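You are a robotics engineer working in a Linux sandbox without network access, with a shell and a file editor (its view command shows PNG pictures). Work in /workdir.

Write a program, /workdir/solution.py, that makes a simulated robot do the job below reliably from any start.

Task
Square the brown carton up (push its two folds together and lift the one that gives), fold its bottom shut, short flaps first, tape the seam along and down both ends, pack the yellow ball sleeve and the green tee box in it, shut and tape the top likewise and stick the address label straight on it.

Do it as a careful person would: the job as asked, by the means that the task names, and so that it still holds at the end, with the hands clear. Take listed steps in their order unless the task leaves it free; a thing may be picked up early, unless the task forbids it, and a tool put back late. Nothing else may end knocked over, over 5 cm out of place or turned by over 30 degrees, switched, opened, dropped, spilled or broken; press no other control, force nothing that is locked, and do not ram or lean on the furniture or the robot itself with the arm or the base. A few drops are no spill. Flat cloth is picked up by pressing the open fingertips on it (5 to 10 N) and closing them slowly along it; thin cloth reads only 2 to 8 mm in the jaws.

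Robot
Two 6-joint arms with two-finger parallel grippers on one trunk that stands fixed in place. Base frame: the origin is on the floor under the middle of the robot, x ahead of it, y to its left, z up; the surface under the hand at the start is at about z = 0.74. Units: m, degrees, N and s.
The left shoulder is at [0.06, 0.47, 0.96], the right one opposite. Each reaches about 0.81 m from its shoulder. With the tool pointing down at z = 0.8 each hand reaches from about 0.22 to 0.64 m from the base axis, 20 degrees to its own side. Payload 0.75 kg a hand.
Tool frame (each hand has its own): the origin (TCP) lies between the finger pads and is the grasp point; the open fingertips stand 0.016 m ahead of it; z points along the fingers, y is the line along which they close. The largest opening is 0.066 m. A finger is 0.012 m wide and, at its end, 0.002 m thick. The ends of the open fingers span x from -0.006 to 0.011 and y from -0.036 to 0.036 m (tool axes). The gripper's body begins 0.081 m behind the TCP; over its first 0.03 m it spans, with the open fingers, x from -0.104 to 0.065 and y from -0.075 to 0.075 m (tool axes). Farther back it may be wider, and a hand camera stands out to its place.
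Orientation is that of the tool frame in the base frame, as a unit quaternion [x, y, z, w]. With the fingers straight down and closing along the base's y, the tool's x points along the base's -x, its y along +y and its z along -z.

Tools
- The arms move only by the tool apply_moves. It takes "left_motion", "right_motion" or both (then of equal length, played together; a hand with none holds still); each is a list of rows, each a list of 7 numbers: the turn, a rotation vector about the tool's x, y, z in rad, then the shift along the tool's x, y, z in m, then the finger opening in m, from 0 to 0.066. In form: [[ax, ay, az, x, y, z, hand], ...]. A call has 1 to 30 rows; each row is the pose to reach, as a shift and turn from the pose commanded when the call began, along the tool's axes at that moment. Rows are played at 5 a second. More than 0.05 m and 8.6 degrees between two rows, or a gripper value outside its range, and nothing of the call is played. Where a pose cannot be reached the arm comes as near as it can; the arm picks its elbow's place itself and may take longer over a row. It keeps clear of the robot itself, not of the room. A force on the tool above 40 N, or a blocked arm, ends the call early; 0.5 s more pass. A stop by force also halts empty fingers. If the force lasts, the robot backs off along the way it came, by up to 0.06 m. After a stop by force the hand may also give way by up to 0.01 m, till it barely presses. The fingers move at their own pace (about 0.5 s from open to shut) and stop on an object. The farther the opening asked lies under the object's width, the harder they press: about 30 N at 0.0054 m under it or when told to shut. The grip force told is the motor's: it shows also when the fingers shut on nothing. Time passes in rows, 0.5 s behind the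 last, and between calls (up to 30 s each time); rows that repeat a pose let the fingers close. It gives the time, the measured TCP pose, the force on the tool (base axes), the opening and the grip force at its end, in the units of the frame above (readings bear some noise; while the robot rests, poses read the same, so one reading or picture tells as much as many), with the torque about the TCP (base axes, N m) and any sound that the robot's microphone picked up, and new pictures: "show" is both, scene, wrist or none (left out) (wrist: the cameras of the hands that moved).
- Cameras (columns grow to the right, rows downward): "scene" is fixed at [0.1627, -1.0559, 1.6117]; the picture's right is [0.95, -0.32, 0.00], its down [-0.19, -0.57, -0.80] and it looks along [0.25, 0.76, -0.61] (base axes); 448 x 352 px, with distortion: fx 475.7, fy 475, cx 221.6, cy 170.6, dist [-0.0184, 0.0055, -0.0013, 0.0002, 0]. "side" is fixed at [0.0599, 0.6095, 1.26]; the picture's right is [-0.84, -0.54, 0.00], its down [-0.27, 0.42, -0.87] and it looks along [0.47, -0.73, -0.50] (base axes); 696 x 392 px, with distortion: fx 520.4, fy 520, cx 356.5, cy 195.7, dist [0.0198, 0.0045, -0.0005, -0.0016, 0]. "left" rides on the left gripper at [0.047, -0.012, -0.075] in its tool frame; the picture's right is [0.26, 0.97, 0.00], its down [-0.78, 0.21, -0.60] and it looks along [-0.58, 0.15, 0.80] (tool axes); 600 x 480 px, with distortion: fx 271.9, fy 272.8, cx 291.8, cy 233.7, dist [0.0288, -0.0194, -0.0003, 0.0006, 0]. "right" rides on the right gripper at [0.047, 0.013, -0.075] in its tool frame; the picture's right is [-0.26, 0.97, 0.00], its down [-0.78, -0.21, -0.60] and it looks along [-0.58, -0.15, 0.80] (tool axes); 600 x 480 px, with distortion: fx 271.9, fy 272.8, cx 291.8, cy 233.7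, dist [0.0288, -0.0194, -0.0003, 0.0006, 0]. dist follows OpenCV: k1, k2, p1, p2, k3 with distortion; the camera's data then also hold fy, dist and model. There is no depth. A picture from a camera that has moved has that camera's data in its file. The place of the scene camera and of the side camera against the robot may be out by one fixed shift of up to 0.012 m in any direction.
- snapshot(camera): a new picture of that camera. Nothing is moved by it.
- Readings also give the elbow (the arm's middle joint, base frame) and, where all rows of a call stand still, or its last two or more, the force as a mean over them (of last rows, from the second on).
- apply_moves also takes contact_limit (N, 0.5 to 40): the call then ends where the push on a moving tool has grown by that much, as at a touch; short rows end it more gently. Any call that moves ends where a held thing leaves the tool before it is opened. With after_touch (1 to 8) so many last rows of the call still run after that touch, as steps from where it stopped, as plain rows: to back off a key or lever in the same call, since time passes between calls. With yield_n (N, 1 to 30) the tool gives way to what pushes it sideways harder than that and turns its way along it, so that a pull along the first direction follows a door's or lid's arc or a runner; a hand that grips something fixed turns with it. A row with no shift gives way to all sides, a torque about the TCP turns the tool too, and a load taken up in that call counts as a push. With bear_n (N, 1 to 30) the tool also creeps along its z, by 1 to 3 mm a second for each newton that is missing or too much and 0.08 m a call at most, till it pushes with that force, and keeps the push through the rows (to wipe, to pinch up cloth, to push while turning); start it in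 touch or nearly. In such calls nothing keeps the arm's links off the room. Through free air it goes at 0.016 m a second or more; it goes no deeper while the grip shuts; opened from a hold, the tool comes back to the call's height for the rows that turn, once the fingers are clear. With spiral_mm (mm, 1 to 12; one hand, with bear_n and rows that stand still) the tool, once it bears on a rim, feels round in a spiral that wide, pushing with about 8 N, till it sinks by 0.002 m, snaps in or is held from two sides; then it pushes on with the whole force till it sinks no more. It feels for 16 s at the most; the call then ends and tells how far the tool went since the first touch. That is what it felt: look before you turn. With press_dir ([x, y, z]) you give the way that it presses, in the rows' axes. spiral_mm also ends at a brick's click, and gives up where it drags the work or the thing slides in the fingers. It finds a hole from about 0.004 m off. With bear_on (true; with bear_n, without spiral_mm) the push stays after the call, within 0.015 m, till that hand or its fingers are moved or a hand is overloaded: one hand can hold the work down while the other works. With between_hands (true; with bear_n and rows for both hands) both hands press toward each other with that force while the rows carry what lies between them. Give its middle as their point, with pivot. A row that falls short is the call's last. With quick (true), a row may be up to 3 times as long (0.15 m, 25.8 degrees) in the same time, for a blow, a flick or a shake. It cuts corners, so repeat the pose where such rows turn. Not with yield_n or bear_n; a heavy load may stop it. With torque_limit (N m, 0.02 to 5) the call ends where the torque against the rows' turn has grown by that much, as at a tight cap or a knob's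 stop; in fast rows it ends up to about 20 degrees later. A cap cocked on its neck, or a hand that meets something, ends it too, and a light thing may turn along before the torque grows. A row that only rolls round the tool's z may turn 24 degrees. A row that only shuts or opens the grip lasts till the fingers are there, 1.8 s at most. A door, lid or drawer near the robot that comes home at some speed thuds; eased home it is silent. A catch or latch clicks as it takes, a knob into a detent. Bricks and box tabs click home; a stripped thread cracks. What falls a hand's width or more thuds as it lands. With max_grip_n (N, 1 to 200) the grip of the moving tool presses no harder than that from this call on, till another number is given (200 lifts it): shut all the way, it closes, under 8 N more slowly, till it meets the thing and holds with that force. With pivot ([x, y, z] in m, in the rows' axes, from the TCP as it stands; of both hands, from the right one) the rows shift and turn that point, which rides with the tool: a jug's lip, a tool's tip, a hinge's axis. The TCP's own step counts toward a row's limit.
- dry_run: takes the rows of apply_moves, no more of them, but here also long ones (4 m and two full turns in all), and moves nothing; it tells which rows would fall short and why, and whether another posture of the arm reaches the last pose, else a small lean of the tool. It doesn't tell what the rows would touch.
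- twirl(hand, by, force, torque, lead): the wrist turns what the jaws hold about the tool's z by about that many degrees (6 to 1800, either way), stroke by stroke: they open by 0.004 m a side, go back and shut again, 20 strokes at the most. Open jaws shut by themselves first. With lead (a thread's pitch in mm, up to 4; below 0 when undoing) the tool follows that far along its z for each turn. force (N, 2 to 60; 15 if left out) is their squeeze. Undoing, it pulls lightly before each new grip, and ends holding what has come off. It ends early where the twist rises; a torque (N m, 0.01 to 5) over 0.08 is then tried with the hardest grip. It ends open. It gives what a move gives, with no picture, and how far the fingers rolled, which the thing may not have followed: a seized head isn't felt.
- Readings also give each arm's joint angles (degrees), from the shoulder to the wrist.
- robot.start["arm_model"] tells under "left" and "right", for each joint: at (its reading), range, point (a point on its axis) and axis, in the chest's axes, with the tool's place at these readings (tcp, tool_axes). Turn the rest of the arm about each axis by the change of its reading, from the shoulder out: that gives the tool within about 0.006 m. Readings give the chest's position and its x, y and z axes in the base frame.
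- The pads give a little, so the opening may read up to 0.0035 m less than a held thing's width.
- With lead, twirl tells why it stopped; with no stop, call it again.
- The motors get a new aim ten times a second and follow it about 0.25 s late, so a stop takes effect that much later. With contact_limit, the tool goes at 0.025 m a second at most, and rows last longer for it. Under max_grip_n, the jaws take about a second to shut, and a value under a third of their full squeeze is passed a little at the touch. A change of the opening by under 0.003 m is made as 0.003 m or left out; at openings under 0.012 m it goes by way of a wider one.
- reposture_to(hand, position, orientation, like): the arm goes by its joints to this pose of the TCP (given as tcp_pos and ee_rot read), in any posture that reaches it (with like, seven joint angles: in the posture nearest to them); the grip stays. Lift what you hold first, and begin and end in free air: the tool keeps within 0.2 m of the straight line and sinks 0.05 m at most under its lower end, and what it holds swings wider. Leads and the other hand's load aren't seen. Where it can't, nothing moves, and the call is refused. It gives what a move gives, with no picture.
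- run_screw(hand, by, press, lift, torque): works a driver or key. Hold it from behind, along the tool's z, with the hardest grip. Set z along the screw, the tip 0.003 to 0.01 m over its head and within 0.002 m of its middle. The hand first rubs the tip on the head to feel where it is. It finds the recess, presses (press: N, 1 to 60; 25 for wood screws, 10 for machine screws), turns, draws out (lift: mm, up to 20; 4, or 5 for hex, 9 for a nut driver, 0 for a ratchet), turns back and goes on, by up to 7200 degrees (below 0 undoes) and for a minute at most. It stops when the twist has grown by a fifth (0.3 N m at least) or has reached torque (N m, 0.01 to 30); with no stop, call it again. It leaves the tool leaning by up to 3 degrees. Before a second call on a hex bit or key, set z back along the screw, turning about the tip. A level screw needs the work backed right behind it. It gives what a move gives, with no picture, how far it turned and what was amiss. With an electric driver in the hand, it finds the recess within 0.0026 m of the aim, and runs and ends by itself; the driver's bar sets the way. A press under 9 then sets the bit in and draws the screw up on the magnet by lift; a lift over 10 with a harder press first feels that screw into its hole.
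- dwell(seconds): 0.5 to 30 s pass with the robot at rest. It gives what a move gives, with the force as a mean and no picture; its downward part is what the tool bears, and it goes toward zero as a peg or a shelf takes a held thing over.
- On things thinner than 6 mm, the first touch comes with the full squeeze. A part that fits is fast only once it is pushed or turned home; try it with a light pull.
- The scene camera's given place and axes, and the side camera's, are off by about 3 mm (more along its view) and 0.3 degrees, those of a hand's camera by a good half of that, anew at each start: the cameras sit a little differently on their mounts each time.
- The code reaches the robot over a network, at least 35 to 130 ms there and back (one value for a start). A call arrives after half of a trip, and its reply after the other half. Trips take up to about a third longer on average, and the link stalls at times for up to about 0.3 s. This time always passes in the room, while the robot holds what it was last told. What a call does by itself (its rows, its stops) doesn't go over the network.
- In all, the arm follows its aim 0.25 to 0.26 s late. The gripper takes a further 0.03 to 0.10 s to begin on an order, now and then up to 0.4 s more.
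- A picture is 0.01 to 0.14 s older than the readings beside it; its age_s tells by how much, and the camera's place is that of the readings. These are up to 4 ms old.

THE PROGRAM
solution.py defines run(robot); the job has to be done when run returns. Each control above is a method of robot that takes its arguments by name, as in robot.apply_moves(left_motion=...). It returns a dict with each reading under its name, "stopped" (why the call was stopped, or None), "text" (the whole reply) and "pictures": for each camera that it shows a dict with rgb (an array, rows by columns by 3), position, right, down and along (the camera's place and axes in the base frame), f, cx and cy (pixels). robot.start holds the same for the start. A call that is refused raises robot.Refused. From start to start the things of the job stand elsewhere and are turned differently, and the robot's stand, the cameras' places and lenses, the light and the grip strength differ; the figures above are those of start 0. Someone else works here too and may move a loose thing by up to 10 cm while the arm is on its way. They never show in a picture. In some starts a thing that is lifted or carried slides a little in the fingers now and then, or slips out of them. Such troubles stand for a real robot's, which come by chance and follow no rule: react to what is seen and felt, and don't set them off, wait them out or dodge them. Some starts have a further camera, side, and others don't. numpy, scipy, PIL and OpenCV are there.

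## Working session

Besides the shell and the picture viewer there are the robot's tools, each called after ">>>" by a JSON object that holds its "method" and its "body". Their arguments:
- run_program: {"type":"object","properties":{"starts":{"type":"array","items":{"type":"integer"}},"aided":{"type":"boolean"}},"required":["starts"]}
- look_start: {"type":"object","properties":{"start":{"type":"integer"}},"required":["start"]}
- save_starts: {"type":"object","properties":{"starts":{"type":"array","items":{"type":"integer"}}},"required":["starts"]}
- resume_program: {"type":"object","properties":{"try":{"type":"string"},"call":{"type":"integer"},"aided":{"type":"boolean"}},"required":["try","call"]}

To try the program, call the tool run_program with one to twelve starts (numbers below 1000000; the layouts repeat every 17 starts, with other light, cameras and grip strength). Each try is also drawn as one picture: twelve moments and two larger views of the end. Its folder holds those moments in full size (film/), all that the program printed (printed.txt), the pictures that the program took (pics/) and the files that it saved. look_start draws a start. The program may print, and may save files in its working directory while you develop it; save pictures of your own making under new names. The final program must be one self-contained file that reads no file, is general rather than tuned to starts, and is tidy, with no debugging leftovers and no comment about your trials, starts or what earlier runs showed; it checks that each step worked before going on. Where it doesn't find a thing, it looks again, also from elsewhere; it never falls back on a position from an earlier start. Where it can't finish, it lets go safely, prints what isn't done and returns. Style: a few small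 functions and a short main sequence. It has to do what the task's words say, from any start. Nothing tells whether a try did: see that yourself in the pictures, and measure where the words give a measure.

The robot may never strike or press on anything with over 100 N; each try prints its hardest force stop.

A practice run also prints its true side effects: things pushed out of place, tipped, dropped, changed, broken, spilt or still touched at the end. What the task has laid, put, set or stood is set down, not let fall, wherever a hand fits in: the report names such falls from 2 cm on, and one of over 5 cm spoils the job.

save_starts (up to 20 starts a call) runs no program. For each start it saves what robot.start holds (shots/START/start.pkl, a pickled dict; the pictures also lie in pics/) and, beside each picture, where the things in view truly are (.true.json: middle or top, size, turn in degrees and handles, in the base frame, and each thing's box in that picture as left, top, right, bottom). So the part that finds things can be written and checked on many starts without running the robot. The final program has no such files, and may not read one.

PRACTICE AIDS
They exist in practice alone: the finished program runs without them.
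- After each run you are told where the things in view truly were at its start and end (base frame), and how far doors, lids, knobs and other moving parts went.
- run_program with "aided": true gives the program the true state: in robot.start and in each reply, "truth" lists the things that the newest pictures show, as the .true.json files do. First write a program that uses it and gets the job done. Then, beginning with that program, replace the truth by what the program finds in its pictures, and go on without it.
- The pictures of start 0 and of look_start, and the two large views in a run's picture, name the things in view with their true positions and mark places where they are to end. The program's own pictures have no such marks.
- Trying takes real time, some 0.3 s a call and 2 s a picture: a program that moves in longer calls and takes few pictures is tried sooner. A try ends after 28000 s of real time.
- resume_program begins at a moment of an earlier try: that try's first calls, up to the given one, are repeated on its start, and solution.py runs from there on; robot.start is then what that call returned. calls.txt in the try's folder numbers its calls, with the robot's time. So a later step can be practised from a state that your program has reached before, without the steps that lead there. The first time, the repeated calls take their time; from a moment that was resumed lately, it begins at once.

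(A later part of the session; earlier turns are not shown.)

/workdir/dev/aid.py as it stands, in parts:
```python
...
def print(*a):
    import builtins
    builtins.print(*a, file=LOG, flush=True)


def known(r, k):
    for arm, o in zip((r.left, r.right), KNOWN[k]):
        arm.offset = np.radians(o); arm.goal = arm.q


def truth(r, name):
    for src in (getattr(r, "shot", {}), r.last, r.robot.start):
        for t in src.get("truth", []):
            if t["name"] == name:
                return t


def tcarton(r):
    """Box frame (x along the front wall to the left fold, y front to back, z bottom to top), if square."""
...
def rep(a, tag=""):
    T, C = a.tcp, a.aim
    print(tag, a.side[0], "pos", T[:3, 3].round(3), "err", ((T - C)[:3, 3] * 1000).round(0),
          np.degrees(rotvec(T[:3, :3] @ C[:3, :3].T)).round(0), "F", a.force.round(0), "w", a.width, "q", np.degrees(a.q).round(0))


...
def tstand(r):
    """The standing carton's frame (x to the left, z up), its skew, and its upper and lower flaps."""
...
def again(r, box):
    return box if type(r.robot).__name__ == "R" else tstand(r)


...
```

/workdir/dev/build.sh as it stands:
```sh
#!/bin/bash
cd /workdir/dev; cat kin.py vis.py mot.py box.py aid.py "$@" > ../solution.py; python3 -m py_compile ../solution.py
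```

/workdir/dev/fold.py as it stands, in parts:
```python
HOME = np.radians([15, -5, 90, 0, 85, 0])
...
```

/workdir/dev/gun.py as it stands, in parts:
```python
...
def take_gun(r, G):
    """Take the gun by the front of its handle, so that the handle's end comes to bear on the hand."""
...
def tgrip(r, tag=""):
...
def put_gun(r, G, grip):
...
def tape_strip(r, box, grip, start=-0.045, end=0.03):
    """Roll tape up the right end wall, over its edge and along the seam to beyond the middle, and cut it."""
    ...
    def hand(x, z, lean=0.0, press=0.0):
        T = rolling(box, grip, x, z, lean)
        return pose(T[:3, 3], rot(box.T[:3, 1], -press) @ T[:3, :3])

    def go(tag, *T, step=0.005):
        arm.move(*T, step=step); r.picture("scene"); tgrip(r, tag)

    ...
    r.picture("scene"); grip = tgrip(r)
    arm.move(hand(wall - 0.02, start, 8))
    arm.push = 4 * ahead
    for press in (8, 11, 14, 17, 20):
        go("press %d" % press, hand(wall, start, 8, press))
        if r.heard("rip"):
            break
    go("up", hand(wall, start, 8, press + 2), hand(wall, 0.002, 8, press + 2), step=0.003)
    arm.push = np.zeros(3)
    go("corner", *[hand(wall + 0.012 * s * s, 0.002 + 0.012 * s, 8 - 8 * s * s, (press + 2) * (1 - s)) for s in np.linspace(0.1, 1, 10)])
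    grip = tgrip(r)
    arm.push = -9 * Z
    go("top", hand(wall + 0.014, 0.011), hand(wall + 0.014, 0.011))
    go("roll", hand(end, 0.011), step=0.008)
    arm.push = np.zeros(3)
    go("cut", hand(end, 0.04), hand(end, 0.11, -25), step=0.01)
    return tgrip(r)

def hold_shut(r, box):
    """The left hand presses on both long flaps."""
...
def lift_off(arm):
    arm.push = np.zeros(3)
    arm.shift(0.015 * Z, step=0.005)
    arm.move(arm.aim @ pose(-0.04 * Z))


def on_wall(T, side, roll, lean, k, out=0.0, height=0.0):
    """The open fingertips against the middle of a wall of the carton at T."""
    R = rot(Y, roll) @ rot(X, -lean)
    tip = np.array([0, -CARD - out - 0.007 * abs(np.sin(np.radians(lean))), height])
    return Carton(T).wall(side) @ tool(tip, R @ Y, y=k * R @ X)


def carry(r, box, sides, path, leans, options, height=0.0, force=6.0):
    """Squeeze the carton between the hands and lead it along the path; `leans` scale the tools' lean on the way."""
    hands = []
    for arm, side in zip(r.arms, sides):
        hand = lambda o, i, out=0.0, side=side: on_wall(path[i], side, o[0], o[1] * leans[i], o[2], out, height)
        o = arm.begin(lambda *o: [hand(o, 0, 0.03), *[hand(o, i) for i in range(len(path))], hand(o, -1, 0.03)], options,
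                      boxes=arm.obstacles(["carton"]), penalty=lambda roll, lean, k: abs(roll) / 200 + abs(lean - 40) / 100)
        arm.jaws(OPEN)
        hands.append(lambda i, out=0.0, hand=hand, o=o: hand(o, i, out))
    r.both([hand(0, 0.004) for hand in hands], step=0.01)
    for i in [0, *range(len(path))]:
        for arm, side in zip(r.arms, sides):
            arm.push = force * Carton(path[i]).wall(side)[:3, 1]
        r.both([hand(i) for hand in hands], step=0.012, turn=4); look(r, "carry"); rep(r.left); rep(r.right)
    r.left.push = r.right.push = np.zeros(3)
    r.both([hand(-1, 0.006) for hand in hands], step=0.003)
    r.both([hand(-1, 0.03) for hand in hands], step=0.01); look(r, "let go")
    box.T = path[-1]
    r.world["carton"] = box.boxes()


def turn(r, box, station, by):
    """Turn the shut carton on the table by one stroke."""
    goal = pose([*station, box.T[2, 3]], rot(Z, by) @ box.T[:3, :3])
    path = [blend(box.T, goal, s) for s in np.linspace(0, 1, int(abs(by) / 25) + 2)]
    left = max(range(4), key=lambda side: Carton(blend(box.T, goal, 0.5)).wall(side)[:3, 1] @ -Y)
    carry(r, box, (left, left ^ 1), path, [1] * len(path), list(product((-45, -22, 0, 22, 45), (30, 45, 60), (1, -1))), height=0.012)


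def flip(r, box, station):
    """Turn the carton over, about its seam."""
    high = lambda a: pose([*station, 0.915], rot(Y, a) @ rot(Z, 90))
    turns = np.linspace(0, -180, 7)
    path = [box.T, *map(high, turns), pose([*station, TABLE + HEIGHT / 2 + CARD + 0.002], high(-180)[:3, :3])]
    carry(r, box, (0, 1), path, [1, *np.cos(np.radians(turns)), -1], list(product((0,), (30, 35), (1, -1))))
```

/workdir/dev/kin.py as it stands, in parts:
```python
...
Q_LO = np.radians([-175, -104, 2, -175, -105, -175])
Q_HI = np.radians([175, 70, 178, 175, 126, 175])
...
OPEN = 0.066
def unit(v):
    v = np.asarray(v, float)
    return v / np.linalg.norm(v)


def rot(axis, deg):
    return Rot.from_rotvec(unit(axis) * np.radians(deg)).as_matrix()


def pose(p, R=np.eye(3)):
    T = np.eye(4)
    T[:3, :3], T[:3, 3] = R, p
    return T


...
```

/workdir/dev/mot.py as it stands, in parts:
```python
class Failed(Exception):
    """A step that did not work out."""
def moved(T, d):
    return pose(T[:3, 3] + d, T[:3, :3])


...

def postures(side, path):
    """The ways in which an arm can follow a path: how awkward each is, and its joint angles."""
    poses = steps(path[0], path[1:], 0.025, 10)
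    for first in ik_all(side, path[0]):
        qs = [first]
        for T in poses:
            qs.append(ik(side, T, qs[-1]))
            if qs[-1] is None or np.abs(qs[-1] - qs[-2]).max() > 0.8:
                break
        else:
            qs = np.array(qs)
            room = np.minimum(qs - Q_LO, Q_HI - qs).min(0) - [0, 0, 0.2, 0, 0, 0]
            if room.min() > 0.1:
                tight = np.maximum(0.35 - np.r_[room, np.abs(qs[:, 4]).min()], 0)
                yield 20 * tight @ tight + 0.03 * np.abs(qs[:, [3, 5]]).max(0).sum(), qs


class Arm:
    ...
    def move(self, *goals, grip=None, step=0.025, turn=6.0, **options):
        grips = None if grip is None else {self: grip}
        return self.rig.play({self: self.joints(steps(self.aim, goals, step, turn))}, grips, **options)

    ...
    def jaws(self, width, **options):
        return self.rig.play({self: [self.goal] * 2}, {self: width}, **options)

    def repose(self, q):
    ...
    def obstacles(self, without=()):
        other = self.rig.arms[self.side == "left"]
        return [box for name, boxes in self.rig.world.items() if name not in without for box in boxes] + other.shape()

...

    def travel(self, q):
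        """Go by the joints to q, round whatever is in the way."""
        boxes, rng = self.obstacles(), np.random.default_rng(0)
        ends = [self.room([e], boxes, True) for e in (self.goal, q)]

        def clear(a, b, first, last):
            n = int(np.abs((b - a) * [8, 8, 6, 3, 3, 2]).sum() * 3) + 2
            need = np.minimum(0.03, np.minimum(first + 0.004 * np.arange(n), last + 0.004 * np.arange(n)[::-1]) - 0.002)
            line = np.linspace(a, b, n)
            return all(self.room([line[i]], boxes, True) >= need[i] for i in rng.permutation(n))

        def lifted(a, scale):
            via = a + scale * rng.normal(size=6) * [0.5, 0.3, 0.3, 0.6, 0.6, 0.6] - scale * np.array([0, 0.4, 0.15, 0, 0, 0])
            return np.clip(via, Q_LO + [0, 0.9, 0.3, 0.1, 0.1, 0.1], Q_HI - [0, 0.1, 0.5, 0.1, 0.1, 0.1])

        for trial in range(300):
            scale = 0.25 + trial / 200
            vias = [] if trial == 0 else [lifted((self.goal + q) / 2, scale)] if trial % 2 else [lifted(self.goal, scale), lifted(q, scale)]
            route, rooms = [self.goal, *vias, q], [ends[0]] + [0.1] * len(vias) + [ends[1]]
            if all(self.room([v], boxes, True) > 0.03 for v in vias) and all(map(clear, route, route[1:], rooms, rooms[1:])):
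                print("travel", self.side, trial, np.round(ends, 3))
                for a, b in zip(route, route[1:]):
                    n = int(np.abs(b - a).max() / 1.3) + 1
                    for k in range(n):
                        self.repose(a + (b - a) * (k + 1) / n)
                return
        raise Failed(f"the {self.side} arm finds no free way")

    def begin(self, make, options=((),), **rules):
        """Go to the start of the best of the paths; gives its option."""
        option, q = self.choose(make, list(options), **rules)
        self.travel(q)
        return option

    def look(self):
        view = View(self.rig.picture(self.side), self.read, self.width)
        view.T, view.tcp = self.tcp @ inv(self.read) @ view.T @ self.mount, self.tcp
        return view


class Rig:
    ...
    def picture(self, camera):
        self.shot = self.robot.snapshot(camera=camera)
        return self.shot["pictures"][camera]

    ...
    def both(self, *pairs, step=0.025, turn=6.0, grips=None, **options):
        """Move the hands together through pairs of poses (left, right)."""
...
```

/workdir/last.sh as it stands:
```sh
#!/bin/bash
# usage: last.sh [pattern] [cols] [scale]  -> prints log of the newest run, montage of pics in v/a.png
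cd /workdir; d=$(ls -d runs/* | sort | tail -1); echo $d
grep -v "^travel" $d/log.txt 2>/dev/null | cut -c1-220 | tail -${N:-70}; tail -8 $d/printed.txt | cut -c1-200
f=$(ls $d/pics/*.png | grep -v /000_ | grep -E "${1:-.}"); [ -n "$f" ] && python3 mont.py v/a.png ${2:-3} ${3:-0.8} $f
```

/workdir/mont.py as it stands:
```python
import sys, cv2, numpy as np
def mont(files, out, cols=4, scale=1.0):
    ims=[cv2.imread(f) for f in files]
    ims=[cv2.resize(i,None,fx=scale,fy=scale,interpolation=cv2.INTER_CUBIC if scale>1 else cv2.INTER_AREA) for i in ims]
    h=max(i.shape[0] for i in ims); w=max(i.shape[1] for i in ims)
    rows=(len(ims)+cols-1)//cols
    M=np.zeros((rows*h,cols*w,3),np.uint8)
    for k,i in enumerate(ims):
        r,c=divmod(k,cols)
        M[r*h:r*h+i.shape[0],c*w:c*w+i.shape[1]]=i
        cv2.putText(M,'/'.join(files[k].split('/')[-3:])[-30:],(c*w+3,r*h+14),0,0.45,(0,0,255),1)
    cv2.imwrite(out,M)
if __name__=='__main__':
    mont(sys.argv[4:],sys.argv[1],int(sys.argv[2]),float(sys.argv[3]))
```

>>> {"method": "resume_program", "body": {"try": "runs/052_start13", "call": 298, "aided": true}}

```text
start 13: the program ran to its end; ended at 462 s after 28 calls; force stops 0; side effects: mail carton back bottom is still touched; mail carton front bottom is still touched; mail gun is still touched; picture: runs/053_start13/film.png
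truly, at the start (base frame, m): brown carton middle [0.48, -0.225, 0.742], turned -90.0 degrees; yellow ball sleeve middle [0.494, 0.112, 0.763], turned -171.0 degrees; brown carton inside top [0.435, -0.225, 0.818], turned -90.0 degrees; green tee box middle [0.455, -0.009, 0.755], turned 73.0 degrees; address label middle [0.601, 0.03, 0.815], turned -90.0 degrees; brown carton back bottom flap middle [0.391, -0.375, 0.751], turned to 0.0 degrees (shut 90.0, open 0.0); brown carton front bottom flap middle [0.391, -0.225, 0.742], turned to 0.0 degrees (shut 90.0, open 0.0); brown carton left bottom flap middle [0.395, -0.195, 0.748], turned to 0.0 degrees (shut 90.0, open 0.0); brown carton right bottom flap middle [0.395, -0.405, 0.744], turned to -0.0 degrees (shut 90.0, open 0.0); brown carton back wall middle [0.48, -0.375, 0.751], turned to 178.0 degrees (shut 90.0, open 0.0); brown carton left wall middle [0.48, -0.195, 0.748], turned to 2.0 degrees (shut 90.0, open 0.0); brown carton right wall middle [0.48, -0.405, 0.744], turned to 2.0 degrees (shut 90.0, open 0.0); brown carton back top flap middle [0.569, -0.375, 0.751], turned to 0.0 degrees (shut 90.0, open 0.0); brown carton left top flap middle [0.565, -0.195, 0.748], turned to 0.0 degrees (shut 90.0, open 0.0); brown carton front top flap middle [0.569, -0.225, 0.742], turned to 0.0 degrees (shut 90.0, open 0.0); brown carton right top flap middle [0.565, -0.405, 0.744], turned to -0.0 degrees (shut 90.0, open 0.0)
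truly, at the end (base frame, m): brown carton middle [0.357, -0.047, 0.866], turned -89.0 degrees; yellow ball sleeve middle [0.479, 0.276, 0.763], turned -172.0 degrees; brown carton inside top [0.434, -0.046, 0.911], turned -89.0 degrees; green tee box middle [0.35, 0.292, 0.755], turned 73.0 degrees; address label middle [0.601, 0.03, 0.815], turned -90.0 degrees; brown carton left bottom flap middle [0.433, 0.023, 0.913], turned to 90.2 degrees (shut 90.0, open 0.0); brown carton left wall middle [0.433, 0.061, 0.866], turned to 90.1 degrees (shut 90.0, open 0.0); brown carton front bottom flap middle [0.396, -0.046, 0.917], turned to 90.3 degrees (shut 90.0, open 0.0); brown carton back bottom flap middle [0.473, -0.045, 0.917], turned to 90.3 degrees (shut 90.0, open 0.0); red tape gun middle [0.419, -0.078, 1.065], turned 159.0 degrees; brown carton back wall middle [0.511, -0.044, 0.866], turned to 89.9 degrees (shut 90.0, open 0.0); brown carton right bottom flap middle [0.435, -0.114, 0.913], turned to 90.2 degrees (shut 90.0, open 0.0); brown carton left top flap middle [0.433, 0.061, 0.782], turned to 1.2 degrees (shut 90.0, open 0.0); brown carton front top flap middle [0.358, -0.047, 0.778], turned to 1.1 degrees (shut 90.0, open 0.0); brown carton back top flap middle [0.511, -0.044, 0.778], turned to 0.5 degrees (shut 90.0, open 0.0); brown carton right wall middle [0.436, -0.152, 0.866], turned to 90.1 degrees (shut 90.0, open 0.0)
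truly, parts that move: brown carton back bottom flap turns from 90 (shut) to 0 (open) degrees: 0 at the start, 0 to 90.3 on the way, 90.3 at the end; brown carton front bottom flap turns from 90 (shut) to 0 (open) degrees: 0 at the start, 0 to 90.3 on the way, 90.3 at the end; brown carton left bottom flap turns from 90 (shut) to 0 (open) degrees: 0 at the start, 0 to 90.2 on the way, 90.2 at the end; brown carton right bottom flap turns from 90 (shut) to 0 (open) degrees: -0 at the start, -0 to 90.2 on the way, 90.2 at the end; brown carton back wall turns from 90 (shut) to 0 (open) degrees: 178 at the start, 89.8 to 178 on the way, 89.9 at the end; brown carton left wall turns from 90 (shut) to 0 (open) degrees: 2 at the start, 2 to 90.2 on the way, 90.1 at the end; brown carton right wall turns from 90 (shut) to 0 (open) degrees: 2 at the start, 2 to 90.2 on the way, 90.1 at the end; brown carton back top flap turns from 90 (shut) to 0 (open) degrees: 0 at the start, 0 to 1 on the way, 0.5 at the end
```

```bash
cd /workdir && ./last.sh left 4 0.55
```

```text
runs/053_start13
 roller [ 440. -155.  926.] grip [-62. -20.  -5.] z [ 0.63 -0.02 -0.78] F [ 1.  2. -3.] M [-0.05  0.04 -0.12] w 0.0221 err [ 0. -0.  0.] [0.358, -0.047, 0.866] []
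top roller [ 434. -159.  925.] grip [-63. -20.  -5.] z [ 0.63 -0.02 -0.78] F [ 1.  1. -2.] M [-0.08 -0.08  0.  ] w 0.0221 err [ 1. -2. -5.] [0.358, -0.047, 0.866] []
roll -0.096 roller [ 436. -158.  925.] grip [-63. -21.  -5.] z [ 0.62 -0.02 -0.79] F [-2. -6. -2.] M [-0.27  0.1   0.08] w 0.0221 err [ 4. -8. -5.] [0.358, -0.047, 0.866] ['heard: rip']
roll -0.080 roller [ 439. -157.  926.] grip [-62. -20.  -5.] z [ 0.61 -0.04 -0.79] F [-2. -8. -1.] M [-0.51 -0.02  0.06] w 0.0229 err [  8. -12.  -3.] [0.358, -0.047, 0.866] []
roll -0.064 roller [ 441. -157.  925.] grip [-63. -20.  -5.] z [ 0.61 -0.08 -0.79] F [-2. -8. -1.] M [-0.6  -0.07  0.13] w 0.0238 err [  9. -12.  -2.] [0.358, -0.047, 0.866] []
roll -0.048 roller [ 442. -158.  926.] grip [-64. -20.  -4.] z [ 0.59 -0.12 -0.8 ] F [ -2. -10.   0.] M [-0.71 -0.19  0.1 ] w 0.0248 err [ 12. -16.  -2.] [0.358, -0.047, 0.866] []
roll -0.032 roller [ 438. -158.  926.] grip [-64. -22.  -5.] z [ 0.57 -0.15 -0.81] F [-2. -9. -3.] M [-0.73 -0.19  0.16] w 0.0265 err [ 11. -15.  -4.] [0.358, -0.047, 0.866] []
roll -0.016 roller [ 442. -157.  926.] grip [-64. -22.  -5.] z [ 0.57 -0.16 -0.81] F [ -3. -12.  -2.] M [-1.21 -0.03  0.18] w 0.0272 err [ 16. -20.  -6.] [0.358, -0.047, 0.866] []
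roll 0.000 roller [417. -94. 931.] grip [-64. -21.  -6.] z [ 0.54 -0.12 -0.83] F [-2. -5.  2.] M [-0.13 -0.01 -0.01] w 0.0254 err [ 1. -3.  2.] [0.357, -0.047, 0.866] []
roll 0.016 roller [389. -16. 932.] grip [-64. -21.  -7.] z [ 0.46  0.03 -0.89] F [-1. -1. -1.] M [ 0.08  0.1  -0.07] w 0.0223 err [ 0. -0. -7.] [0.357, -0.047, 0.866] ['heard: snap']
```

View /workdir/v/a.png

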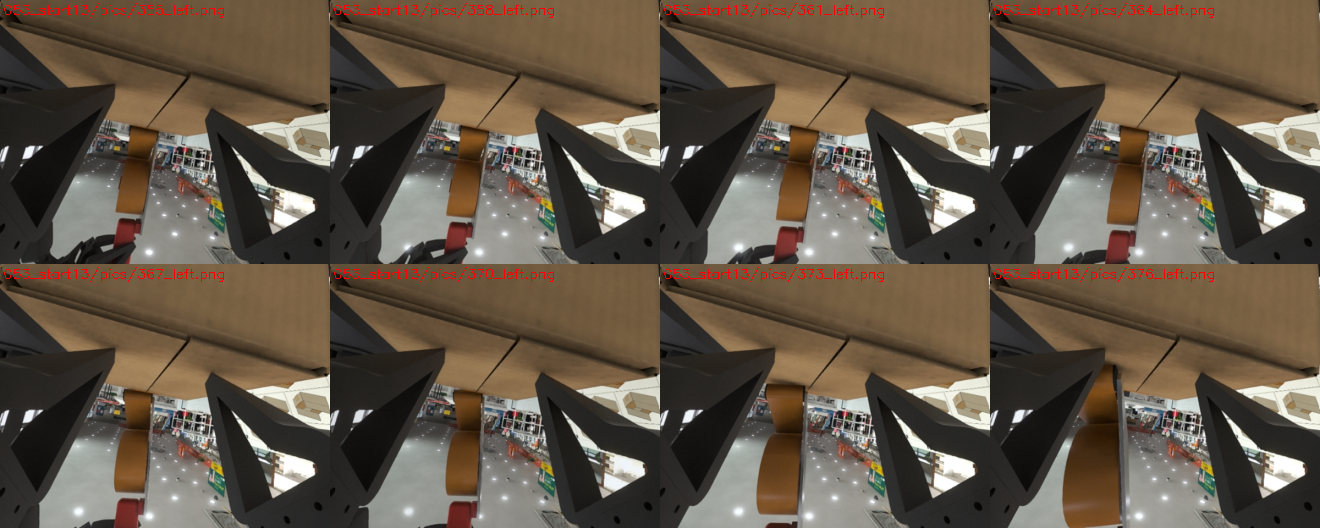

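```bash
cd /workdir/dev
python3 - <<'E'
s=open('mot.py').read()
a=s.index('    def travel(self, q):'); b=s.index('    def begin(self')
s=s[:a]+'''    def route(self, q):
        """Joint angles to pass on the way to q, round whatever is in the way."""
        boxes, rng = self.obstacles(), np.random.default_rng(0)
        ends = [(end, self.room([end], boxes, True) - 0.002) for end in (self.goal, q)]

        def clear(a, b):
            gone, way = 0.0, travelled(a, b) + 1e-9
            while True:
                p = a + (b - a) * min(gone / way, 1)
                room = self.room([p], boxes, True)
                if room < min(0.03, *[first + 0.07 * travelled(p, end) for end, first in ends]):
                    return False
                if gone >= way:
                    return True
                gone += max(0.025, room)

        trees = [[self.goal]], [[q]]
        for trial in range(3000):
            grown, other = trees[trial % 2], trees[1 - trial % 2]
            path = grown[rng.integers(len(grown))]
            if trial:
                step = rng.uniform(0.1, 0.9) * (rng.normal(size=6) * [0.5, 0.3, 0.3, 0.7, 0.7, 0.7] - [0, 0.3, 0.1, 0, 0, 0])
                via = np.clip(path[-1] + step, Q_LO + [0, 0.9, 0.3, 0.1, 0.1, 0.1], Q_HI - [0, 0.1, 0.5, 0.1, 0.1, 0.1])
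                if not clear(via, path[-1]):
                    continue
                path = path + [via]
                grown.append(path)
            rest = min(other, key=lambda p: travelled(p[-1], path[-1]))
            if clear(path[-1], rest[-1]):
                path, short = (path + rest[::-1])[::1 - 2 * (trial % 2)], [self.goal]
                while len(path) > 1:
                    path = path[next(k for k in range(len(path) - 1, 0, -1) if k == 1 or clear(path[0], path[k])):]
                    short.append(path[0])
                print("travel", self.side, trial, len(short), np.round([e[1] for e in ends], 3))
                return short
        raise Failed(f"the {self.side} arm finds no free way")

    def travel(self, q):
        route = self.route(q)
        for a, b in zip(route, route[1:]):
            n = int(np.abs(b - a).max() / 1.3) + 1
            for k in range(n):
                self.repose(a + (b - a) * (k + 1) / n)

    def press(self, force, T):
        """Press on what lies at T with this force, wherever along the force it turns out to be; gives that offset."""
        self.push, way, offset = force, unit(force), np.zeros(3)
        for _ in range(6):
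            self.move(*[moved(T, offset)] * 2, step=0.005)
            sunk = (self.tcp - self.aim)[:3, 3] @ way
            offset = offset + sunk * way
            if abs(sunk) < 0.0015:
                break
        return offset

'''+s[b:]
s=s.replace('''def postures(side, path):''','''def travelled(a, b):
    """How far a part of the arm may move between two sets of joint angles."""
    return np.abs(b - a) @ [0.6, 0.6, 0.45, 0.22, 0.22, 0.15]


def postures(side, path):''')
open('mot.py','w').write(s)
s=open('gun.py').read()
a=s.index('    go("corner"'); b=s.index('    arm.push = np.zeros(3)\n    go("cut"')
s=s[:a]+'''    go("corner", hand(wall - 0.003, 0.004, 8, 0), hand(wall, 0.026, 4))
    grip = tgrip(r)
    arm.move(hand(wall + 0.024, 0.024), hand(wall + 0.024, 0.016), step=0.005)
    off = arm.press(-9 * Z, hand(wall + 0.024, 0.012)); r.picture("scene"); tgrip(r, "top %.1f" % (off[2] * 1000))
    go("roll", moved(hand(-0.04, 0.012), off), step=0.008)
    go("roll", moved(hand(end, 0.012), off), step=0.008)
'''+s[b:]
s=s.replace('''r.both([hand(-1, 0.03) for hand in hands], step=0.01); look(r, "let go")''','''r.both([hand(-1, 0.04) for hand in hands], step=0.01); look(r, "let go")''')
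s=s.replace('''    box.T = path[-1]
    r.world["carton"] = box.boxes()
''','''    box.T = path[-1]
    r.world["carton"] = box.boxes()
    for arm in r.arms:
        arm.travel(HOME)
''')
s=s.replace('''[hand(o, 0, 0.03), *[hand(o, i) for i in range(len(path))], hand(o, -1, 0.03)]''','''[hand(o, 0, 0.04), *[hand(o, i) for i in range(len(path))], hand(o, -1, 0.04)]''')
s=s.replace('''r.both([hand(i) for hand in hands], step=0.012, turn=4); look(r, "carry"); rep(r.left); rep(r.right)''','''r.both([hand(i) for hand in hands], step=0.012, turn=4); look(r, "carry")
        if len(path) > 7: rep(r.left); rep(r.right); print(tcarton(r)[:3].round(3).tolist())''')
open('gun.py','w').write(s)
E
cat > e3.py <<'E'


def run(robot):
    r = Rig(robot); known(r, 13)
    le, ri = r.arms
    ri.repose(ri.goal)
    box = tstand(r)
    le.push = le.pushed = -16 * Z; le.way = np.zeros(6)
    G = pose([0.524, -0.626, 0.769], rot(Z, 10)); station = (0.435, -0.04)
    grip = tape_strip(r, box, take_gun(r, G))
    put_gun(r, G, grip); lift_off(le); r.picture("scene")
    C = box.T
    for by in (45, 90, 45):
        turn(r, box, station, by)
    box = again(r, box)
    if box.T[1, 0] < 0: box.T = box.T @ pose(0 * Z, rot(Z, 180))
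    hold_shut(r, box)
    grip = tape_strip(r, box, take_gun(r, G))
    put_gun(r, G, grip); lift_off(le); r.picture("scene")
    box = again(r, box)
    flip(r, box, station)
    r.picture("scene")
E
./build.sh hack.py fold.py gun.py e3.py; sed -n 268,281p ../runs/052_start13/calls.txt | tr '\n' ';'
```

```text
268 410.7 s reposture_to;269 411.7 s reposture_to;270 412.8 s apply_moves;271 415.4 s apply_moves;272 417.1 s apply_moves;273 417.2 s snapshot;274 418.3 s apply_moves;275 419.7 s apply_moves;276 421.6 s apply_moves;277 421.7 s snapshot;278 421.8 s snapshot;279 422.9 s reposture_to;280 424.6 s reposture_to;281 426.2 s reposture_to;
```

>>> {"method": "resume_program", "body": {"try": "runs/052_start13", "call": 276, "aided": true}}

```text
start 13: the program ran to its end; ended at 678 s after 211 calls; force stops 3, the hardest at 54 N; side effects: none; picture: runs/054_start13/film.png
truly, at the start (base frame, m): brown carton middle [0.48, -0.225, 0.742], turned -90.0 degrees; yellow ball sleeve middle [0.494, 0.112, 0.763], turned -171.0 degrees; brown carton inside top [0.435, -0.225, 0.818], turned -90.0 degrees; green tee box middle [0.455, -0.009, 0.755], turned 73.0 degrees; address label middle [0.601, 0.03, 0.815], turned -90.0 degrees; brown carton back bottom flap middle [0.391, -0.375, 0.751], turned to 0.0 degrees (shut 90.0, open 0.0); brown carton front bottom flap middle [0.391, -0.225, 0.742], turned to 0.0 degrees (shut 90.0, open 0.0); brown carton left bottom flap middle [0.395, -0.195, 0.748], turned to 0.0 degrees (shut 90.0, open 0.0); brown carton right bottom flap middle [0.395, -0.405, 0.744], turned to -0.0 degrees (shut 90.0, open 0.0); brown carton back wall middle [0.48, -0.375, 0.751], turned to 178.0 degrees (shut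 90.0, open 0.0); brown carton left wall middle [0.48, -0.195, 0.748], turned to 2.0 degrees (shut 90.0, open 0.0); brown carton right wall middle [0.48, -0.405, 0.744], turned to 2.0 degrees (shut 90.0, open 0.0); brown carton back top flap middle [0.569, -0.375, 0.751], turned to 0.0 degrees (shut 90.0, open 0.0); brown carton left top flap middle [0.565, -0.195, 0.748], turned to 0.0 degrees (shut 90.0, open 0.0); brown carton front top flap middle [0.569, -0.225, 0.742], turned to 0.0 degrees (shut 90.0, open 0.0); brown carton right top flap middle [0.565, -0.405, 0.744], turned to -0.0 degrees (shut 90.0, open 0.0)
truly, at the end (base frame, m): brown carton middle [0.574, -0.031, 0.866], turned 92.0 degrees; yellow ball sleeve middle [0.479, 0.276, 0.763], turned -172.0 degrees; brown carton inside top [0.497, -0.034, 0.911], turned 92.0 degrees; green tee box middle [0.35, 0.292, 0.755], turned 73.0 degrees; address label middle [0.574, 0.041, 0.787], turned -90.0 degrees; brown carton left wall middle [0.501, -0.141, 0.866], turned to 90.2 degrees (shut 90.0, open 0.0); brown carton left bottom flap middle [0.499, -0.103, 0.913], turned to 90.0 degrees (shut 90.0, open 0.0); brown carton back bottom flap middle [0.458, -0.036, 0.916], turned to 90.3 degrees (shut 90.0, open 0.0); brown carton right wall middle [0.493, 0.072, 0.866], turned to 90.2 degrees (shut 90.0, open 0.0); brown carton right bottom flap middle [0.494, 0.034, 0.913], turned to 90.0 degrees (shut 90.0, open 0.0); brown carton left top flap middle [0.501, -0.14, 0.781], turned to 1.0 degrees (shut 90.0, open 0.0); brown carton front bottom flap middle [0.535, -0.032, 0.916], turned to 90.2 degrees (shut 90.0, open 0.0); brown carton back wall middle [0.42, -0.038, 0.866], turned to 89.8 degrees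 (shut 90.0, open 0.0); red tape gun middle [0.524, -0.629, 0.769], turned 10.0 degrees; brown carton right top flap middle [0.493, 0.072, 0.781], turned to 0.1 degrees (shut 90.0, open 0.0)
truly, parts that move: brown carton back bottom flap turns from 90 (shut) to 0 (open) degrees: 0 at the start, 0 to 90.3 on the way, 90.3 at the end; brown carton front bottom flap turns from 90 (shut) to 0 (open) degrees: 0 at the start, 0 to 90.3 on the way, 90.2 at the end; brown carton left bottom flap turns from 90 (shut) to 0 (open) degrees: 0 at the start, 0 to 90 on the way, 90 at the end; brown carton right bottom flap turns from 90 (shut) to 0 (open) degrees: -0 at the start, -0 to 98 on the way, 90 at the end; brown carton back wall turns from 90 (shut) to 0 (open) degrees: 178 at the start, 89.8 to 178 on the way, 89.8 at the end; brown carton left wall turns from 90 (shut) to 0 (open) degrees: 2 at the start, 2 to 90.2 on the way, 90.2 at the end; brown carton right wall turns from 90 (shut) to 0 (open) degrees: 2 at the start, 2 to 90.2 on the way, 90.2 at the end; brown carton back top flap turns from 90 (shut) to 0 (open) degrees: 0 at the start, -19.8 to 1 on the way, -7.9 at the end
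```

```bash
cd /workdir && d=$(ls -d runs/* | tail -1); grep -v "^refused\|^{" $d/log.txt | sed 's/| bot.*| top *[-0-9]* *[-0-9]* *[-0-9]* *[-0-9]*//' | cut -c1-200 | tail -120
```

```text
up roller [ 438. -165.  917.] grip [-59. -20.  -4.] z [ 0.61 -0.11 -0.79] F [ 1. -3. -6.] M [-0.61 -0.09  0.09] w 0.0247 err [ 2. -1. -3.] [0.358, -0.047, 0.866] ['heard: rip, rip']
corner roller [ 442. -169.  939.] grip [-62. -20.  -4.] z [ 0.64 -0.03 -0.77] F [-0.  1. -6.] M [ 0.02  0.01 -0.09] w 0.0221 err [ 0.  2. -2.] [0.358, -0.047, 0.866] []
 roller [ 442. -169.  939.] grip [-62. -20.  -4.] z [ 0.64 -0.03 -0.77] F [-0.  1. -6.] M [ 0.02  0.01 -0.09] w 0.0221 err [ 0.  2. -2.] [0.358, -0.047, 0.866] []
top -2.0 roller [ 436. -141.  930.] grip [-62. -20.  -5.] z [ 0.64 -0.02 -0.77] F [3. 3. 4.] M [ 0.09  0.08 -0.1 ] w 0.0221 err [ 1. -1. -0.] [0.358, -0.047, 0.866] []
roll roller [436. -86. 930.] grip [-62. -20.  -5.] z [ 0.63 -0.02 -0.78] F [-2. -6.  2.] M [ 0.28 -0.03  0.09] w 0.0221 err [ 3. -3. -0.] [0.358, -0.047, 0.866] ['heard: rip']
roll roller [436. -16. 930.] grip [-61. -20.  -4.] z [ 0.64 -0.02 -0.77] F [-3. -6. -1.] M [ 0.21 -0.06  0.08] w 0.0221 err [ 3. -2. -1.] [0.358, -0.047, 0.866] ['heard: rip, rip']
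cut roller [ 431.  -17. 1028.] grip [-60. -20.  -4.] z [ 0.63 -0.03 -0.78] F [ 4.  5. -0.] M [-0.17  0.03 -0.09] w 0.0221 err [ 1.  2. -2.] [0.358, -0.047, 0.866] ['heard: snap']
 roller [ 431.  -17. 1028.] grip [-60. -20.  -4.] z [ 0.63 -0.03 -0.78] F [ 4.  5. -0.] M [-0.17  0.03 -0.09] w 0.0221 err [ 1.  2. -2.] [0.358, -0.047, 0.866] ['heard: snap']
choose right [] cost 0.11 room 41 [ -36.   16.  120. -117.  -29.   84.]
travel right 9 4 [0.021 0.063]
 r pos [ 0.469 -0.656  0.767] err [-0.  0. -0.] [-0. -0.  0.] F [-3.  2.  2.] w 0.0221 q [-36.  31. 120. -85. -25.  49.]
choose left [ 0 30 -1] cost 0.18 room 51 [ 26.  28. 106. -96. -51.  55.]
travel left 3 4 [0.036 0.036]
choose right [-45  45  -1] cost 0.35 room 65 [ 23.  14. 132. -55. -35. -23.]
travel right 0 2 [0.042 0.036]
carry t=495 walls 90.1 90.1  [0.357, -0.047, 0.866] -89.0 90
carry t=496 walls 90.1 90.1  [0.357, -0.047, 0.866] -89.0 90
carry t=497 walls 90.1 90.1  [0.363, -0.067, 0.866] -66.0 90
carry t=499 walls 90.1 90.1  [0.398, -0.069, 0.866] -43.0 90
let go t=502 walls 90.1 90.1  [0.398, -0.069, 0.866] -43.0 90
travel left 20 3 [0.036 0.063]
travel right 0 2 [0.036 0.063]
choose left [22 60 -1] cost 0.41 room 65 [  31.   51.   48.   36.   70. -118.]
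travel left 0 2 [0.063 0.035]
choose right [-45  45  -1] cost 0.39 room 47 [ 71.  17. 126.  86. -49. -98.]
travel right 35 3 [0.063 0.036]
carry t=525 walls 90.1 90.1  [0.373, -0.095, 0.866] -43.0 90
carry t=526 walls 90.1 90.1  [0.373, -0.095, 0.866] -43.0 90
carry t=528 walls 90.1 90.1  [0.386, -0.106, 0.866] -22.0 90
carry t=530 walls 90.1 90.1  [0.4, -0.116, 0.866] 1.0 90
carry t=532 walls 90.1 90.1  [0.423, -0.12, 0.866] 24.0 90
carry t=534 walls 90.1 90.1  [0.465, -0.106, 0.866] 47.0 90
let go t=536 walls 90.1 90.1  [0.465, -0.106, 0.866] 47.0 90
travel left 0 2 [0.035 0.063]
travel right 0 2 [0.036 0.063]
choose left [45 45 -1] cost 0.39 room 65 [  23.   52.   59. -115.  -67.   22.]
travel left 0 2 [0.063 0.036]
choose right [ 0 30 -1] cost 0.18 room 55 [ 53.   6. 146.  11. -32.  -6.]
travel right 6 3 [0.063 0.036]
carry t=558 walls 90.1 90.1  [0.481, -0.09, 0.866] 46.0 90
carry t=559 walls 90.1 90.1  [0.482, -0.09, 0.866] 46.0 90
carry t=561 walls 90.1 90.1  [0.507, -0.082, 0.88] 61.0 90
carry t=563 walls 90.1 90.1  [0.517, -0.035, 0.866] 92.0 90
let go t=566 walls 90.1 90.1  [0.517, -0.034, 0.866] 92.0 90
travel left 0 2 [0.036 0.063]
travel right 0 2 [0.036 0.063]
 t=574 walls 90.1 90.1  [0.517, -0.034, 0.866] 92.0 90
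choose left [45 -1] cost 0.62 room 60 [ 38.  26.  81.  45.  50. -74.]
travel left 0 2 [0.063 0.031]
 l pos [0.438 0.039 0.934] err [-1. -1. -0.] [-0.  0.  0.] F [ 0.  0. 15.] w 0.0661 q [ 38.  29.  84.  49.  46. -79.]
choose right [] cost 0.10 room 5 [-34.  20. 117.  55.  28. -90.]
travel right 0 2 [0.063 0.036]
 r pos [ 0.471 -0.653  0.766] err [-1. -1. -1.] [ 0.  0. -1.] F [-2.  2.  3.] w 0.022 q [ -34.   31.  117.   76.   23. -113.]
choose right [] cost 0.09 room 55 [  46.   -7.  100.  -48.   52. -116.]
travel right 0 2 [0.063 0.039]
 roller [ 456. -198.  935.] grip [-59. -20.  -4.] z [ 0.61 -0.   -0.79] F [ 1.  0. -8.] M [0.13 0.01 0.07] w 0.0218 err [ 0.  1. -1.] [0.517, -0.034, 0.866] []
press 8 roller [ 443. -158.  874.] grip [-61. -19.  -5.] z [ 0.6  -0.06 -0.8 ] F [-1. -7. -4.] M [-0.74  0.   -0.14] w 0.0232 err [ 2. -2.  2.] [0.517, -0.034, 0.866] []
press 11 roller [ 442. -158.  869.] grip [-61. -19.  -5.] z [ 0.6  -0.09 -0.79] F [ 5.  1. -4.] M [-0.75 -0.15 -0.07] w 0.0241 err [ 0.  0. -3.] [0.517, -0.034, 0.866] ['heard: rip']
up roller [ 443. -158.  915.] grip [-61. -20.  -5.] z [ 0.6  -0.11 -0.79] F [ 1. -4. -7.] M [-0.59 -0.19  0.08] w 0.0248 err [ 2. -0. -5.] [0.517, -0.034, 0.866] ['heard: rip, rip']
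corner roller [ 449. -161.  939.] grip [-63. -20.  -5.] z [ 0.63 -0.03 -0.77] F [ 0.  0. -5.] M [ 0.03 -0.03 -0.11] w 0.0221 err [ 0.  1. -1.] [0.517, -0.034, 0.866] []
 roller [ 449. -161.  939.] grip [-63. -20.  -5.] z [ 0.63 -0.03 -0.77] F [ 0.  0. -5.] M [ 0.03 -0.03 -0.11] w 0.0221 err [ 0.  1. -1.] [0.517, -0.034, 0.866] []
top -1.4 roller [ 445. -131.  930.] grip [-63. -20.  -6.] z [ 0.64 -0.03 -0.77] F [2. 3. 4.] M [ 0.13  0.11 -0.04] w 0.0221 err [ 0. -1. -1.] [0.517, -0.034, 0.866] ['heard: rip']
roll roller [446. -79. 930.] grip [-62. -20.  -6.] z [ 0.64 -0.03 -0.77] F [-2. -5.  0.] M [ 0.28 -0.07  0.09] w 0.0221 err [ 3. -2. -0.] [0.517, -0.034, 0.866] ['heard: rip']
roll roller [444.  -9. 930.] grip [-63. -20.  -6.] z [ 0.64 -0.03 -0.77] F [-3. -6. -1.] M [ 0.2  -0.17  0.08] w 0.0221 err [ 3. -3. -1.] [0.517, -0.034, 0.866] ['heard: rip, rip']
cut roller [ 440.   -9. 1027.] grip [-62. -20.  -5.] z [ 0.63 -0.03 -0.77] F [ 4.  6. -1.] M [-0.17  0.   -0.11] w 0.0221 err [ 1.  1. -2.] [0.517, -0.034, 0.866] ['heard: snap']
 roller [ 440.   -9. 1027.] grip [-62. -20.  -5.] z [ 0.63 -0.03 -0.77] F [ 4.  6. -1.] M [-0.17  0.   -0.11] w 0.0221 err [ 1.  1. -2.] [0.517, -0.034, 0.866] ['heard: snap']
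choose right [] cost 0.10 room 39 [ -36.   15.  120. -116.  -29.   83.]
travel right 9 4 [0.023 0.063]
 r pos [ 0.467 -0.656  0.766] err [-0.  1.  0.] [-0. -0.  0.] F [-3.  1.  1.] w 0.0221 q [-36.  31. 121. -84. -26.  46.]
 t=630 walls 90.2 90.2  [0.515, -0.033, 0.866] 92.0 90
choose left [ 0 35  1] cost 0.19 room 19 [ 26.  27. 107.  79.  47.  59.]
travel left 2 3 [0.037 0.036]
choose right [ 0 35 -1] cost 0.18 room 22 [  15.   27.  107. -110.  -58.   55.]
travel right 0 2 [0.027 0.036]
carry t=642 walls 90.2 90.2  [0.515, -0.033, 0.866] 93.0 90
 l pos [0.433 0.087 0.877] err [-1. -2.  2.] [-0. -0. -0.] F [-3.  7.  2.] w 0.0659 q [ 31.  30. 101.  79.  44.  63.]
 r pos [ 0.442 -0.159  0.877] err [-1.  2.  1.] [-0.  0.  0.] F [-3. -6.  2.] w 0.0661 q [  21.   29.  104. -108.  -55.   59.]
[[0.04, -0.999, -0.0, 0.439], [-0.999, -0.04, -0.0, -0.036], [0.0, 0.0, -1.0, 0.866]]
carry t=643 walls 90.2 90.2  [0.515, -0.033, 0.866] 93.0 90
 l pos [0.433 0.086 0.877] err [-0. -2.  2.] [-0. -0. -0.] F [-3.  7.  2.] w 0.0659 q [ 31.  30. 101.  79.  44.  63.]
 r pos [ 0.443 -0.159  0.877] err [-1.  2.  1.] [-0.  0.  0.] F [-3. -7.  2.] w 0.0661 q [  21.   29.  104. -108.  -55.   59.]
[[0.04, -0.999, -0.0, 0.439], [-0.999, -0.04, -0.0, -0.036], [0.0, 0.0, -1.0, 0.866]]
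carry t=645 walls 90.2 90.2  [0.515, -0.036, 0.866] 90.0 90
 l pos [0.426 0.075 0.926] err [ -9. -10.   2.] [-0.  0. -1.] F [ 0.  1. -2.] w 0.0659 q [32. 26. 97. 71. 48. 74.]
 r pos [ 0.429 -0.156  0.925] err [-6.  9.  0.] [0. 0. 1.] F [ 2.  1. -2.] w 0.0661 q [  22.   21.  106. -110.  -55.   66.]
[[0.0, -1.0, -0.0, 0.438], [-1.0, 0.0, -0.0, -0.036], [0.0, 0.0, -1.0, 0.866]]
carry t=647 walls 90.2 90.2  [0.525, -0.036, 0.866] 90.0 90
 l pos [0.428 0.077 0.938] err [-3. -9. 16.] [-2. -0. -1.] F [3. 1. 6.] w 0.065 q [ 34.  21. 111. 105.  37.  19.]
 r pos [ 0.429 -0.158  0.936] err [-2.  7. 14.] [ 2. -0.  0.] F [-1. -4.  8.] w 0.0653 q [ 23.  16. 120. -80. -46.  15.]
[[0.0, -1.0, -0.0, 0.448], [-1.0, 0.0, -0.0, -0.036], [0.0, 0.0, -1.0, 0.866]]
carry t=650 walls 90.2 90.2  [0.538, -0.038, 0.864] 90.0 90
 l pos [0.429 0.078 0.942] err [-2. -7. 25.] [-4.  0. -0.] F [-3.  7. 18.] w 0.0625 q [ 32.  28. 115. 127.  59. -31.]
 r pos [ 0.427 -0.162  0.92 ] err [-3.  4.  3.] [ 0. -0.  1.] F [-4. -7.  5.] w 0.0655 q [ 20.  25. 123. -63. -65. -34.]
[[0.0, -1.0, -0.0, 0.462], [-1.0, 0.0, -0.0, -0.038], [0.0, 0.0, -1.0, 0.864]]
carry t=652 walls 90.2 90.2  [0.553, -0.039, 0.863] 90.0 90
 l pos [0.433 0.078 0.941] err [-2. -6. 26.] [-3.  0. -1.] F [-8. 11. 20.] w 0.061 q [ 27.  38. 103. 113.  76. -54.]
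 r pos [ 0.433 -0.164  0.918] err [-2.  0.  3.] [0. 1. 0.] F [ -6. -10.   6.] w 0.065 q [ 16.  36. 111. -77. -82. -57.]
[[0.0, -1.0, -0.0, 0.477], [-1.0, 0.0, -0.0, -0.039], [0.0, 0.0, -1.0, 0.863]]
carry t=654 walls 90.2 90.2  [0.569, -0.041, 0.864] 89.0 90
 l pos [0.437 0.077 0.942] err [-2. -8. 25.] [-3.  0. -1.] F [-8.  8. 18.] w 0.0614 q [ 25.  41.  88.  91.  79. -67.]
 r pos [ 0.436 -0.165  0.915] err [-3.  1. -2.] [-0.  1.  0.] F [-7. -7.  1.] w 0.0659 q [ 15.  38.  97. -97. -84. -73.]
[[-0.02, -1.0, -0.0, 0.493], [-1.0, 0.02, -0.01, -0.039], [0.01, -0.0, -1.0, 0.864]]
carry t=657 walls 90.2 90.2  [0.574, -0.043, 0.864] 89.0 89
 l pos [0.427 0.071 0.94 ] err [-12. -15.  18.] [-2. -1. -2.] F [-7.  5.  7.] w 0.0634 q [ 28.  35.  85.  73.  70. -82.]
 r pos [ 0.442 -0.167  0.923] err [ 3. -2.  1.] [-0.  0. -1.] F [ 4. -4. -2.] w 0.0661 q [  17.   31.   94. -111.  -74.  -88.]
[[-0.01, -1.0, -0.01, 0.498], [-1.0, 0.01, -0.0, -0.042], [0.0, 0.01, -1.0, 0.865]]
carry t=659 walls 90.2 90.2  [0.57, -0.034, 0.87] 90.0 90
 l pos [0.429 0.077 0.928] err [-6. -8.  4.] [-0. -0. -1.] F [ 5. -2. -1.] w 0.0659 q [  32.   26.   97.   70.   48. -106.]
 r pos [ 0.431 -0.158  0.925] err [-4.  7.  1.] [0. 0. 1.] F [ 5.  1. -3.] w 0.0661 q [  22.   21.  106. -110.  -55. -114.]
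[[0.0, -1.0, -0.0, 0.493], [-0.999, 0.0, -0.04, -0.034], [0.04, 0.0, -0.999, 0.87]]
STOP stopped in row 6 (right hand): the force on the tool passed its limit at 54 N (the readings are from
carry t=661 walls 90.2 90.2  [0.576, -0.034, 0.866] 92.0 90
 l pos [0.439 0.072 0.923] err [-0.  0. -0.] [ 0.  0. -0.] F [ 0. -0.  4.] w 0.0659 q [  31.   28.   98.   78.   47. -119.]
 r pos [ 0.442 -0.165  0.91 ] err [-0. -0. -0.] [-0.  0. -0.] F [-2. -3.  1.] w 0.0661 q [  20.   23.  107. -104.  -54. -125.]
[[0.04, -0.999, -0.0, 0.5], [-0.999, -0.04, -0.0, -0.037], [0.0, 0.0, -1.0, 0.866]]
STOP stopped in row 27 (left hand): the force on the tool passed its limit at 40 N (the readings are from
STOP stopped in row 11 (left hand): the force on the tool passed its limit at 40 N (the readings are from
let go t=670 walls 90.2 90.2  [0.576, -0.026, 0.872] 92.0 90
travel left 0 2 [-0.002  0.063]
travel right 12 3 [0.023 0.063]
```

```bash
cd /workdir && d=runs/054_start13; ls $d/pics | grep png | tail -24 | tr '\n' ' '; python3 - <<'E'
import cv2, numpy as np, glob
d='runs/054_start13/pics/'
f=sorted(glob.glob(d+'*side.png'))[-12:-6]
ims=[cv2.imread(x)[60:392,130:560] for x in f]
sc=sorted(glob.glob(d+'*scene.png'))[-2]
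ims[0]=cv2.resize(cv2.imread(sc)[70:220,100:294],(430,332),interpolation=cv2.INTER_CUBIC)
cv2.imwrite('v/a.png',np.vstack([np.hstack(ims[:3]),np.hstack(ims[3:])]))
E
```

```text
473_scene.png 475_scene.png 477_scene.png 479_scene.png 482_scene.png 484_scene.png 486_scene.png 488_scene.png 497_scene.png 501_scene.png 504_scene.png 505_side.png 514_side.png 516_side.png 518_side.png 520_side.png 522_side.png 524_side.png 526_side.png 528_side.png 530_side.png 532_side.png 536_side.png 542_scene.png 
```

View /workdir/v/a.png

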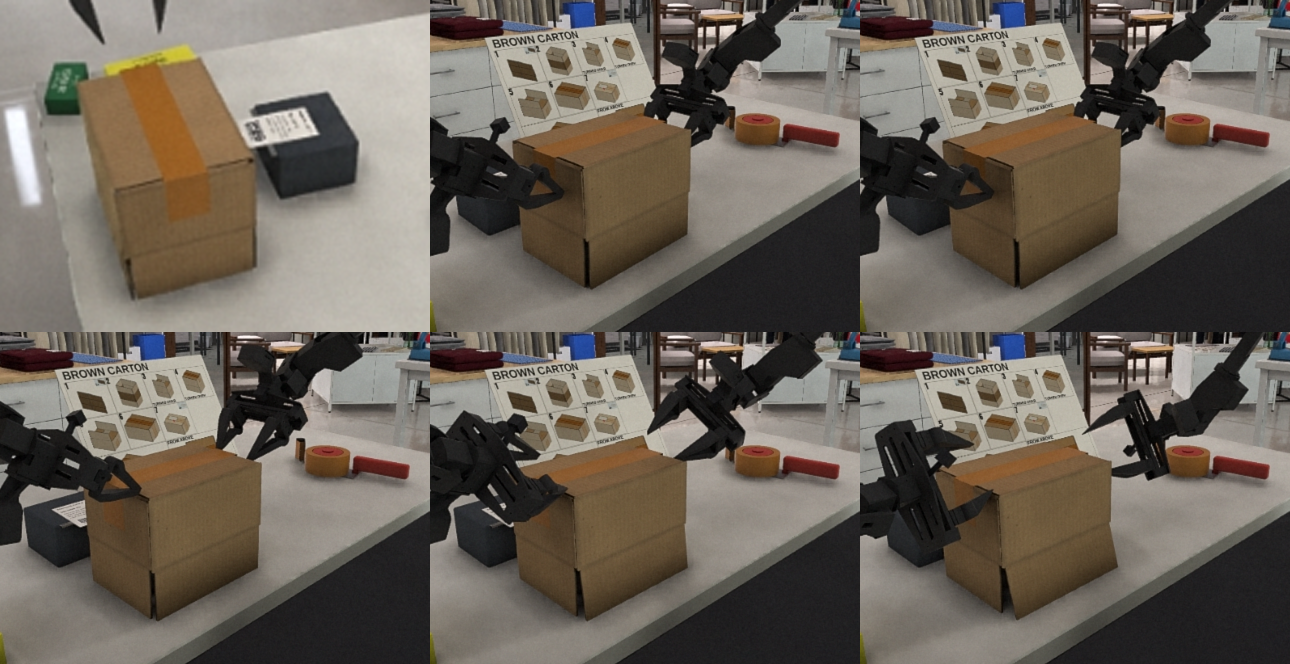

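```bash
cd /workdir && grep -n " 6[234][0-9]\.[0-9] s" runs/054_start13/calls.txt | cut -d: -f2 | tr '\n' ';'; cd dev; cat > e3.py <<'E'


def run(robot):
    r = Rig(robot); known(r, 13)
    le, ri = r.arms
    ri.repose(ri.goal); le.repose(le.goal)
    box = tstand(r)
    hands = []
    for arm, side in zip(r.arms, (0, 1)):
        hand = lambda k, T, out=0.0, side=side: on_wall(T, side, 0, 30, k, out)
        k, = arm.begin(lambda k: [hand(k, box.T, 0.04), hand(k, box.T)], [(1,), (-1,)], boxes=arm.obstacles(["carton"]))
        arm.jaws(OPEN)
        hands.append(lambda T, out=0.0, hand=hand, k=k: hand(k, T, out))
    r.both([h(box.T, 0.004) for h in hands], step=0.01)
    for force in (6, 12):
        le.push, ri.push = -force * box.T[:3, 0], force * box.T[:3, 0]
        for z in (0, 0, 0.008, 0.016, 0.024, 0.003):
            r.both([h(moved(box.T, z * Z)) for h in hands], step=0.004); r.picture("scene")
            print(force, z, truth(r, "brown carton")["centre"]); rep(le); rep(ri)
E
./build.sh hack.py fold.py gun.py e3.py
```

```text
438 620.3 s reposture_to;439 621.7 s reposture_to;440 623.0 s apply_moves;441 623.1 s snapshot;442 624.4 s apply_moves;443 626.4 s apply_moves;444 628.0 s apply_moves;445 628.0 s snapshot;446 629.4 s apply_moves;447 630.4 s apply_moves;448 630.4 s snapshot;449 630.4 s snapshot;450 632.6 s reposture_to;451 634.2 s reposture_to;452 635.9 s reposture_to;453 636.8 s apply_moves;454 638.6 s reposture_to;455 640.2 s apply_moves;456 641.6 s apply_moves;457 642.3 s apply_moves;458 642.4 s snapshot;459 643.1 s apply_moves;460 643.2 s snapshot;461 644.8 s apply_moves;462 644.9 s snapshot;463 647.0 s apply_moves;464 647.1 s snapshot;465 649.5 s apply_moves;466 649.5 s snapshot;
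```

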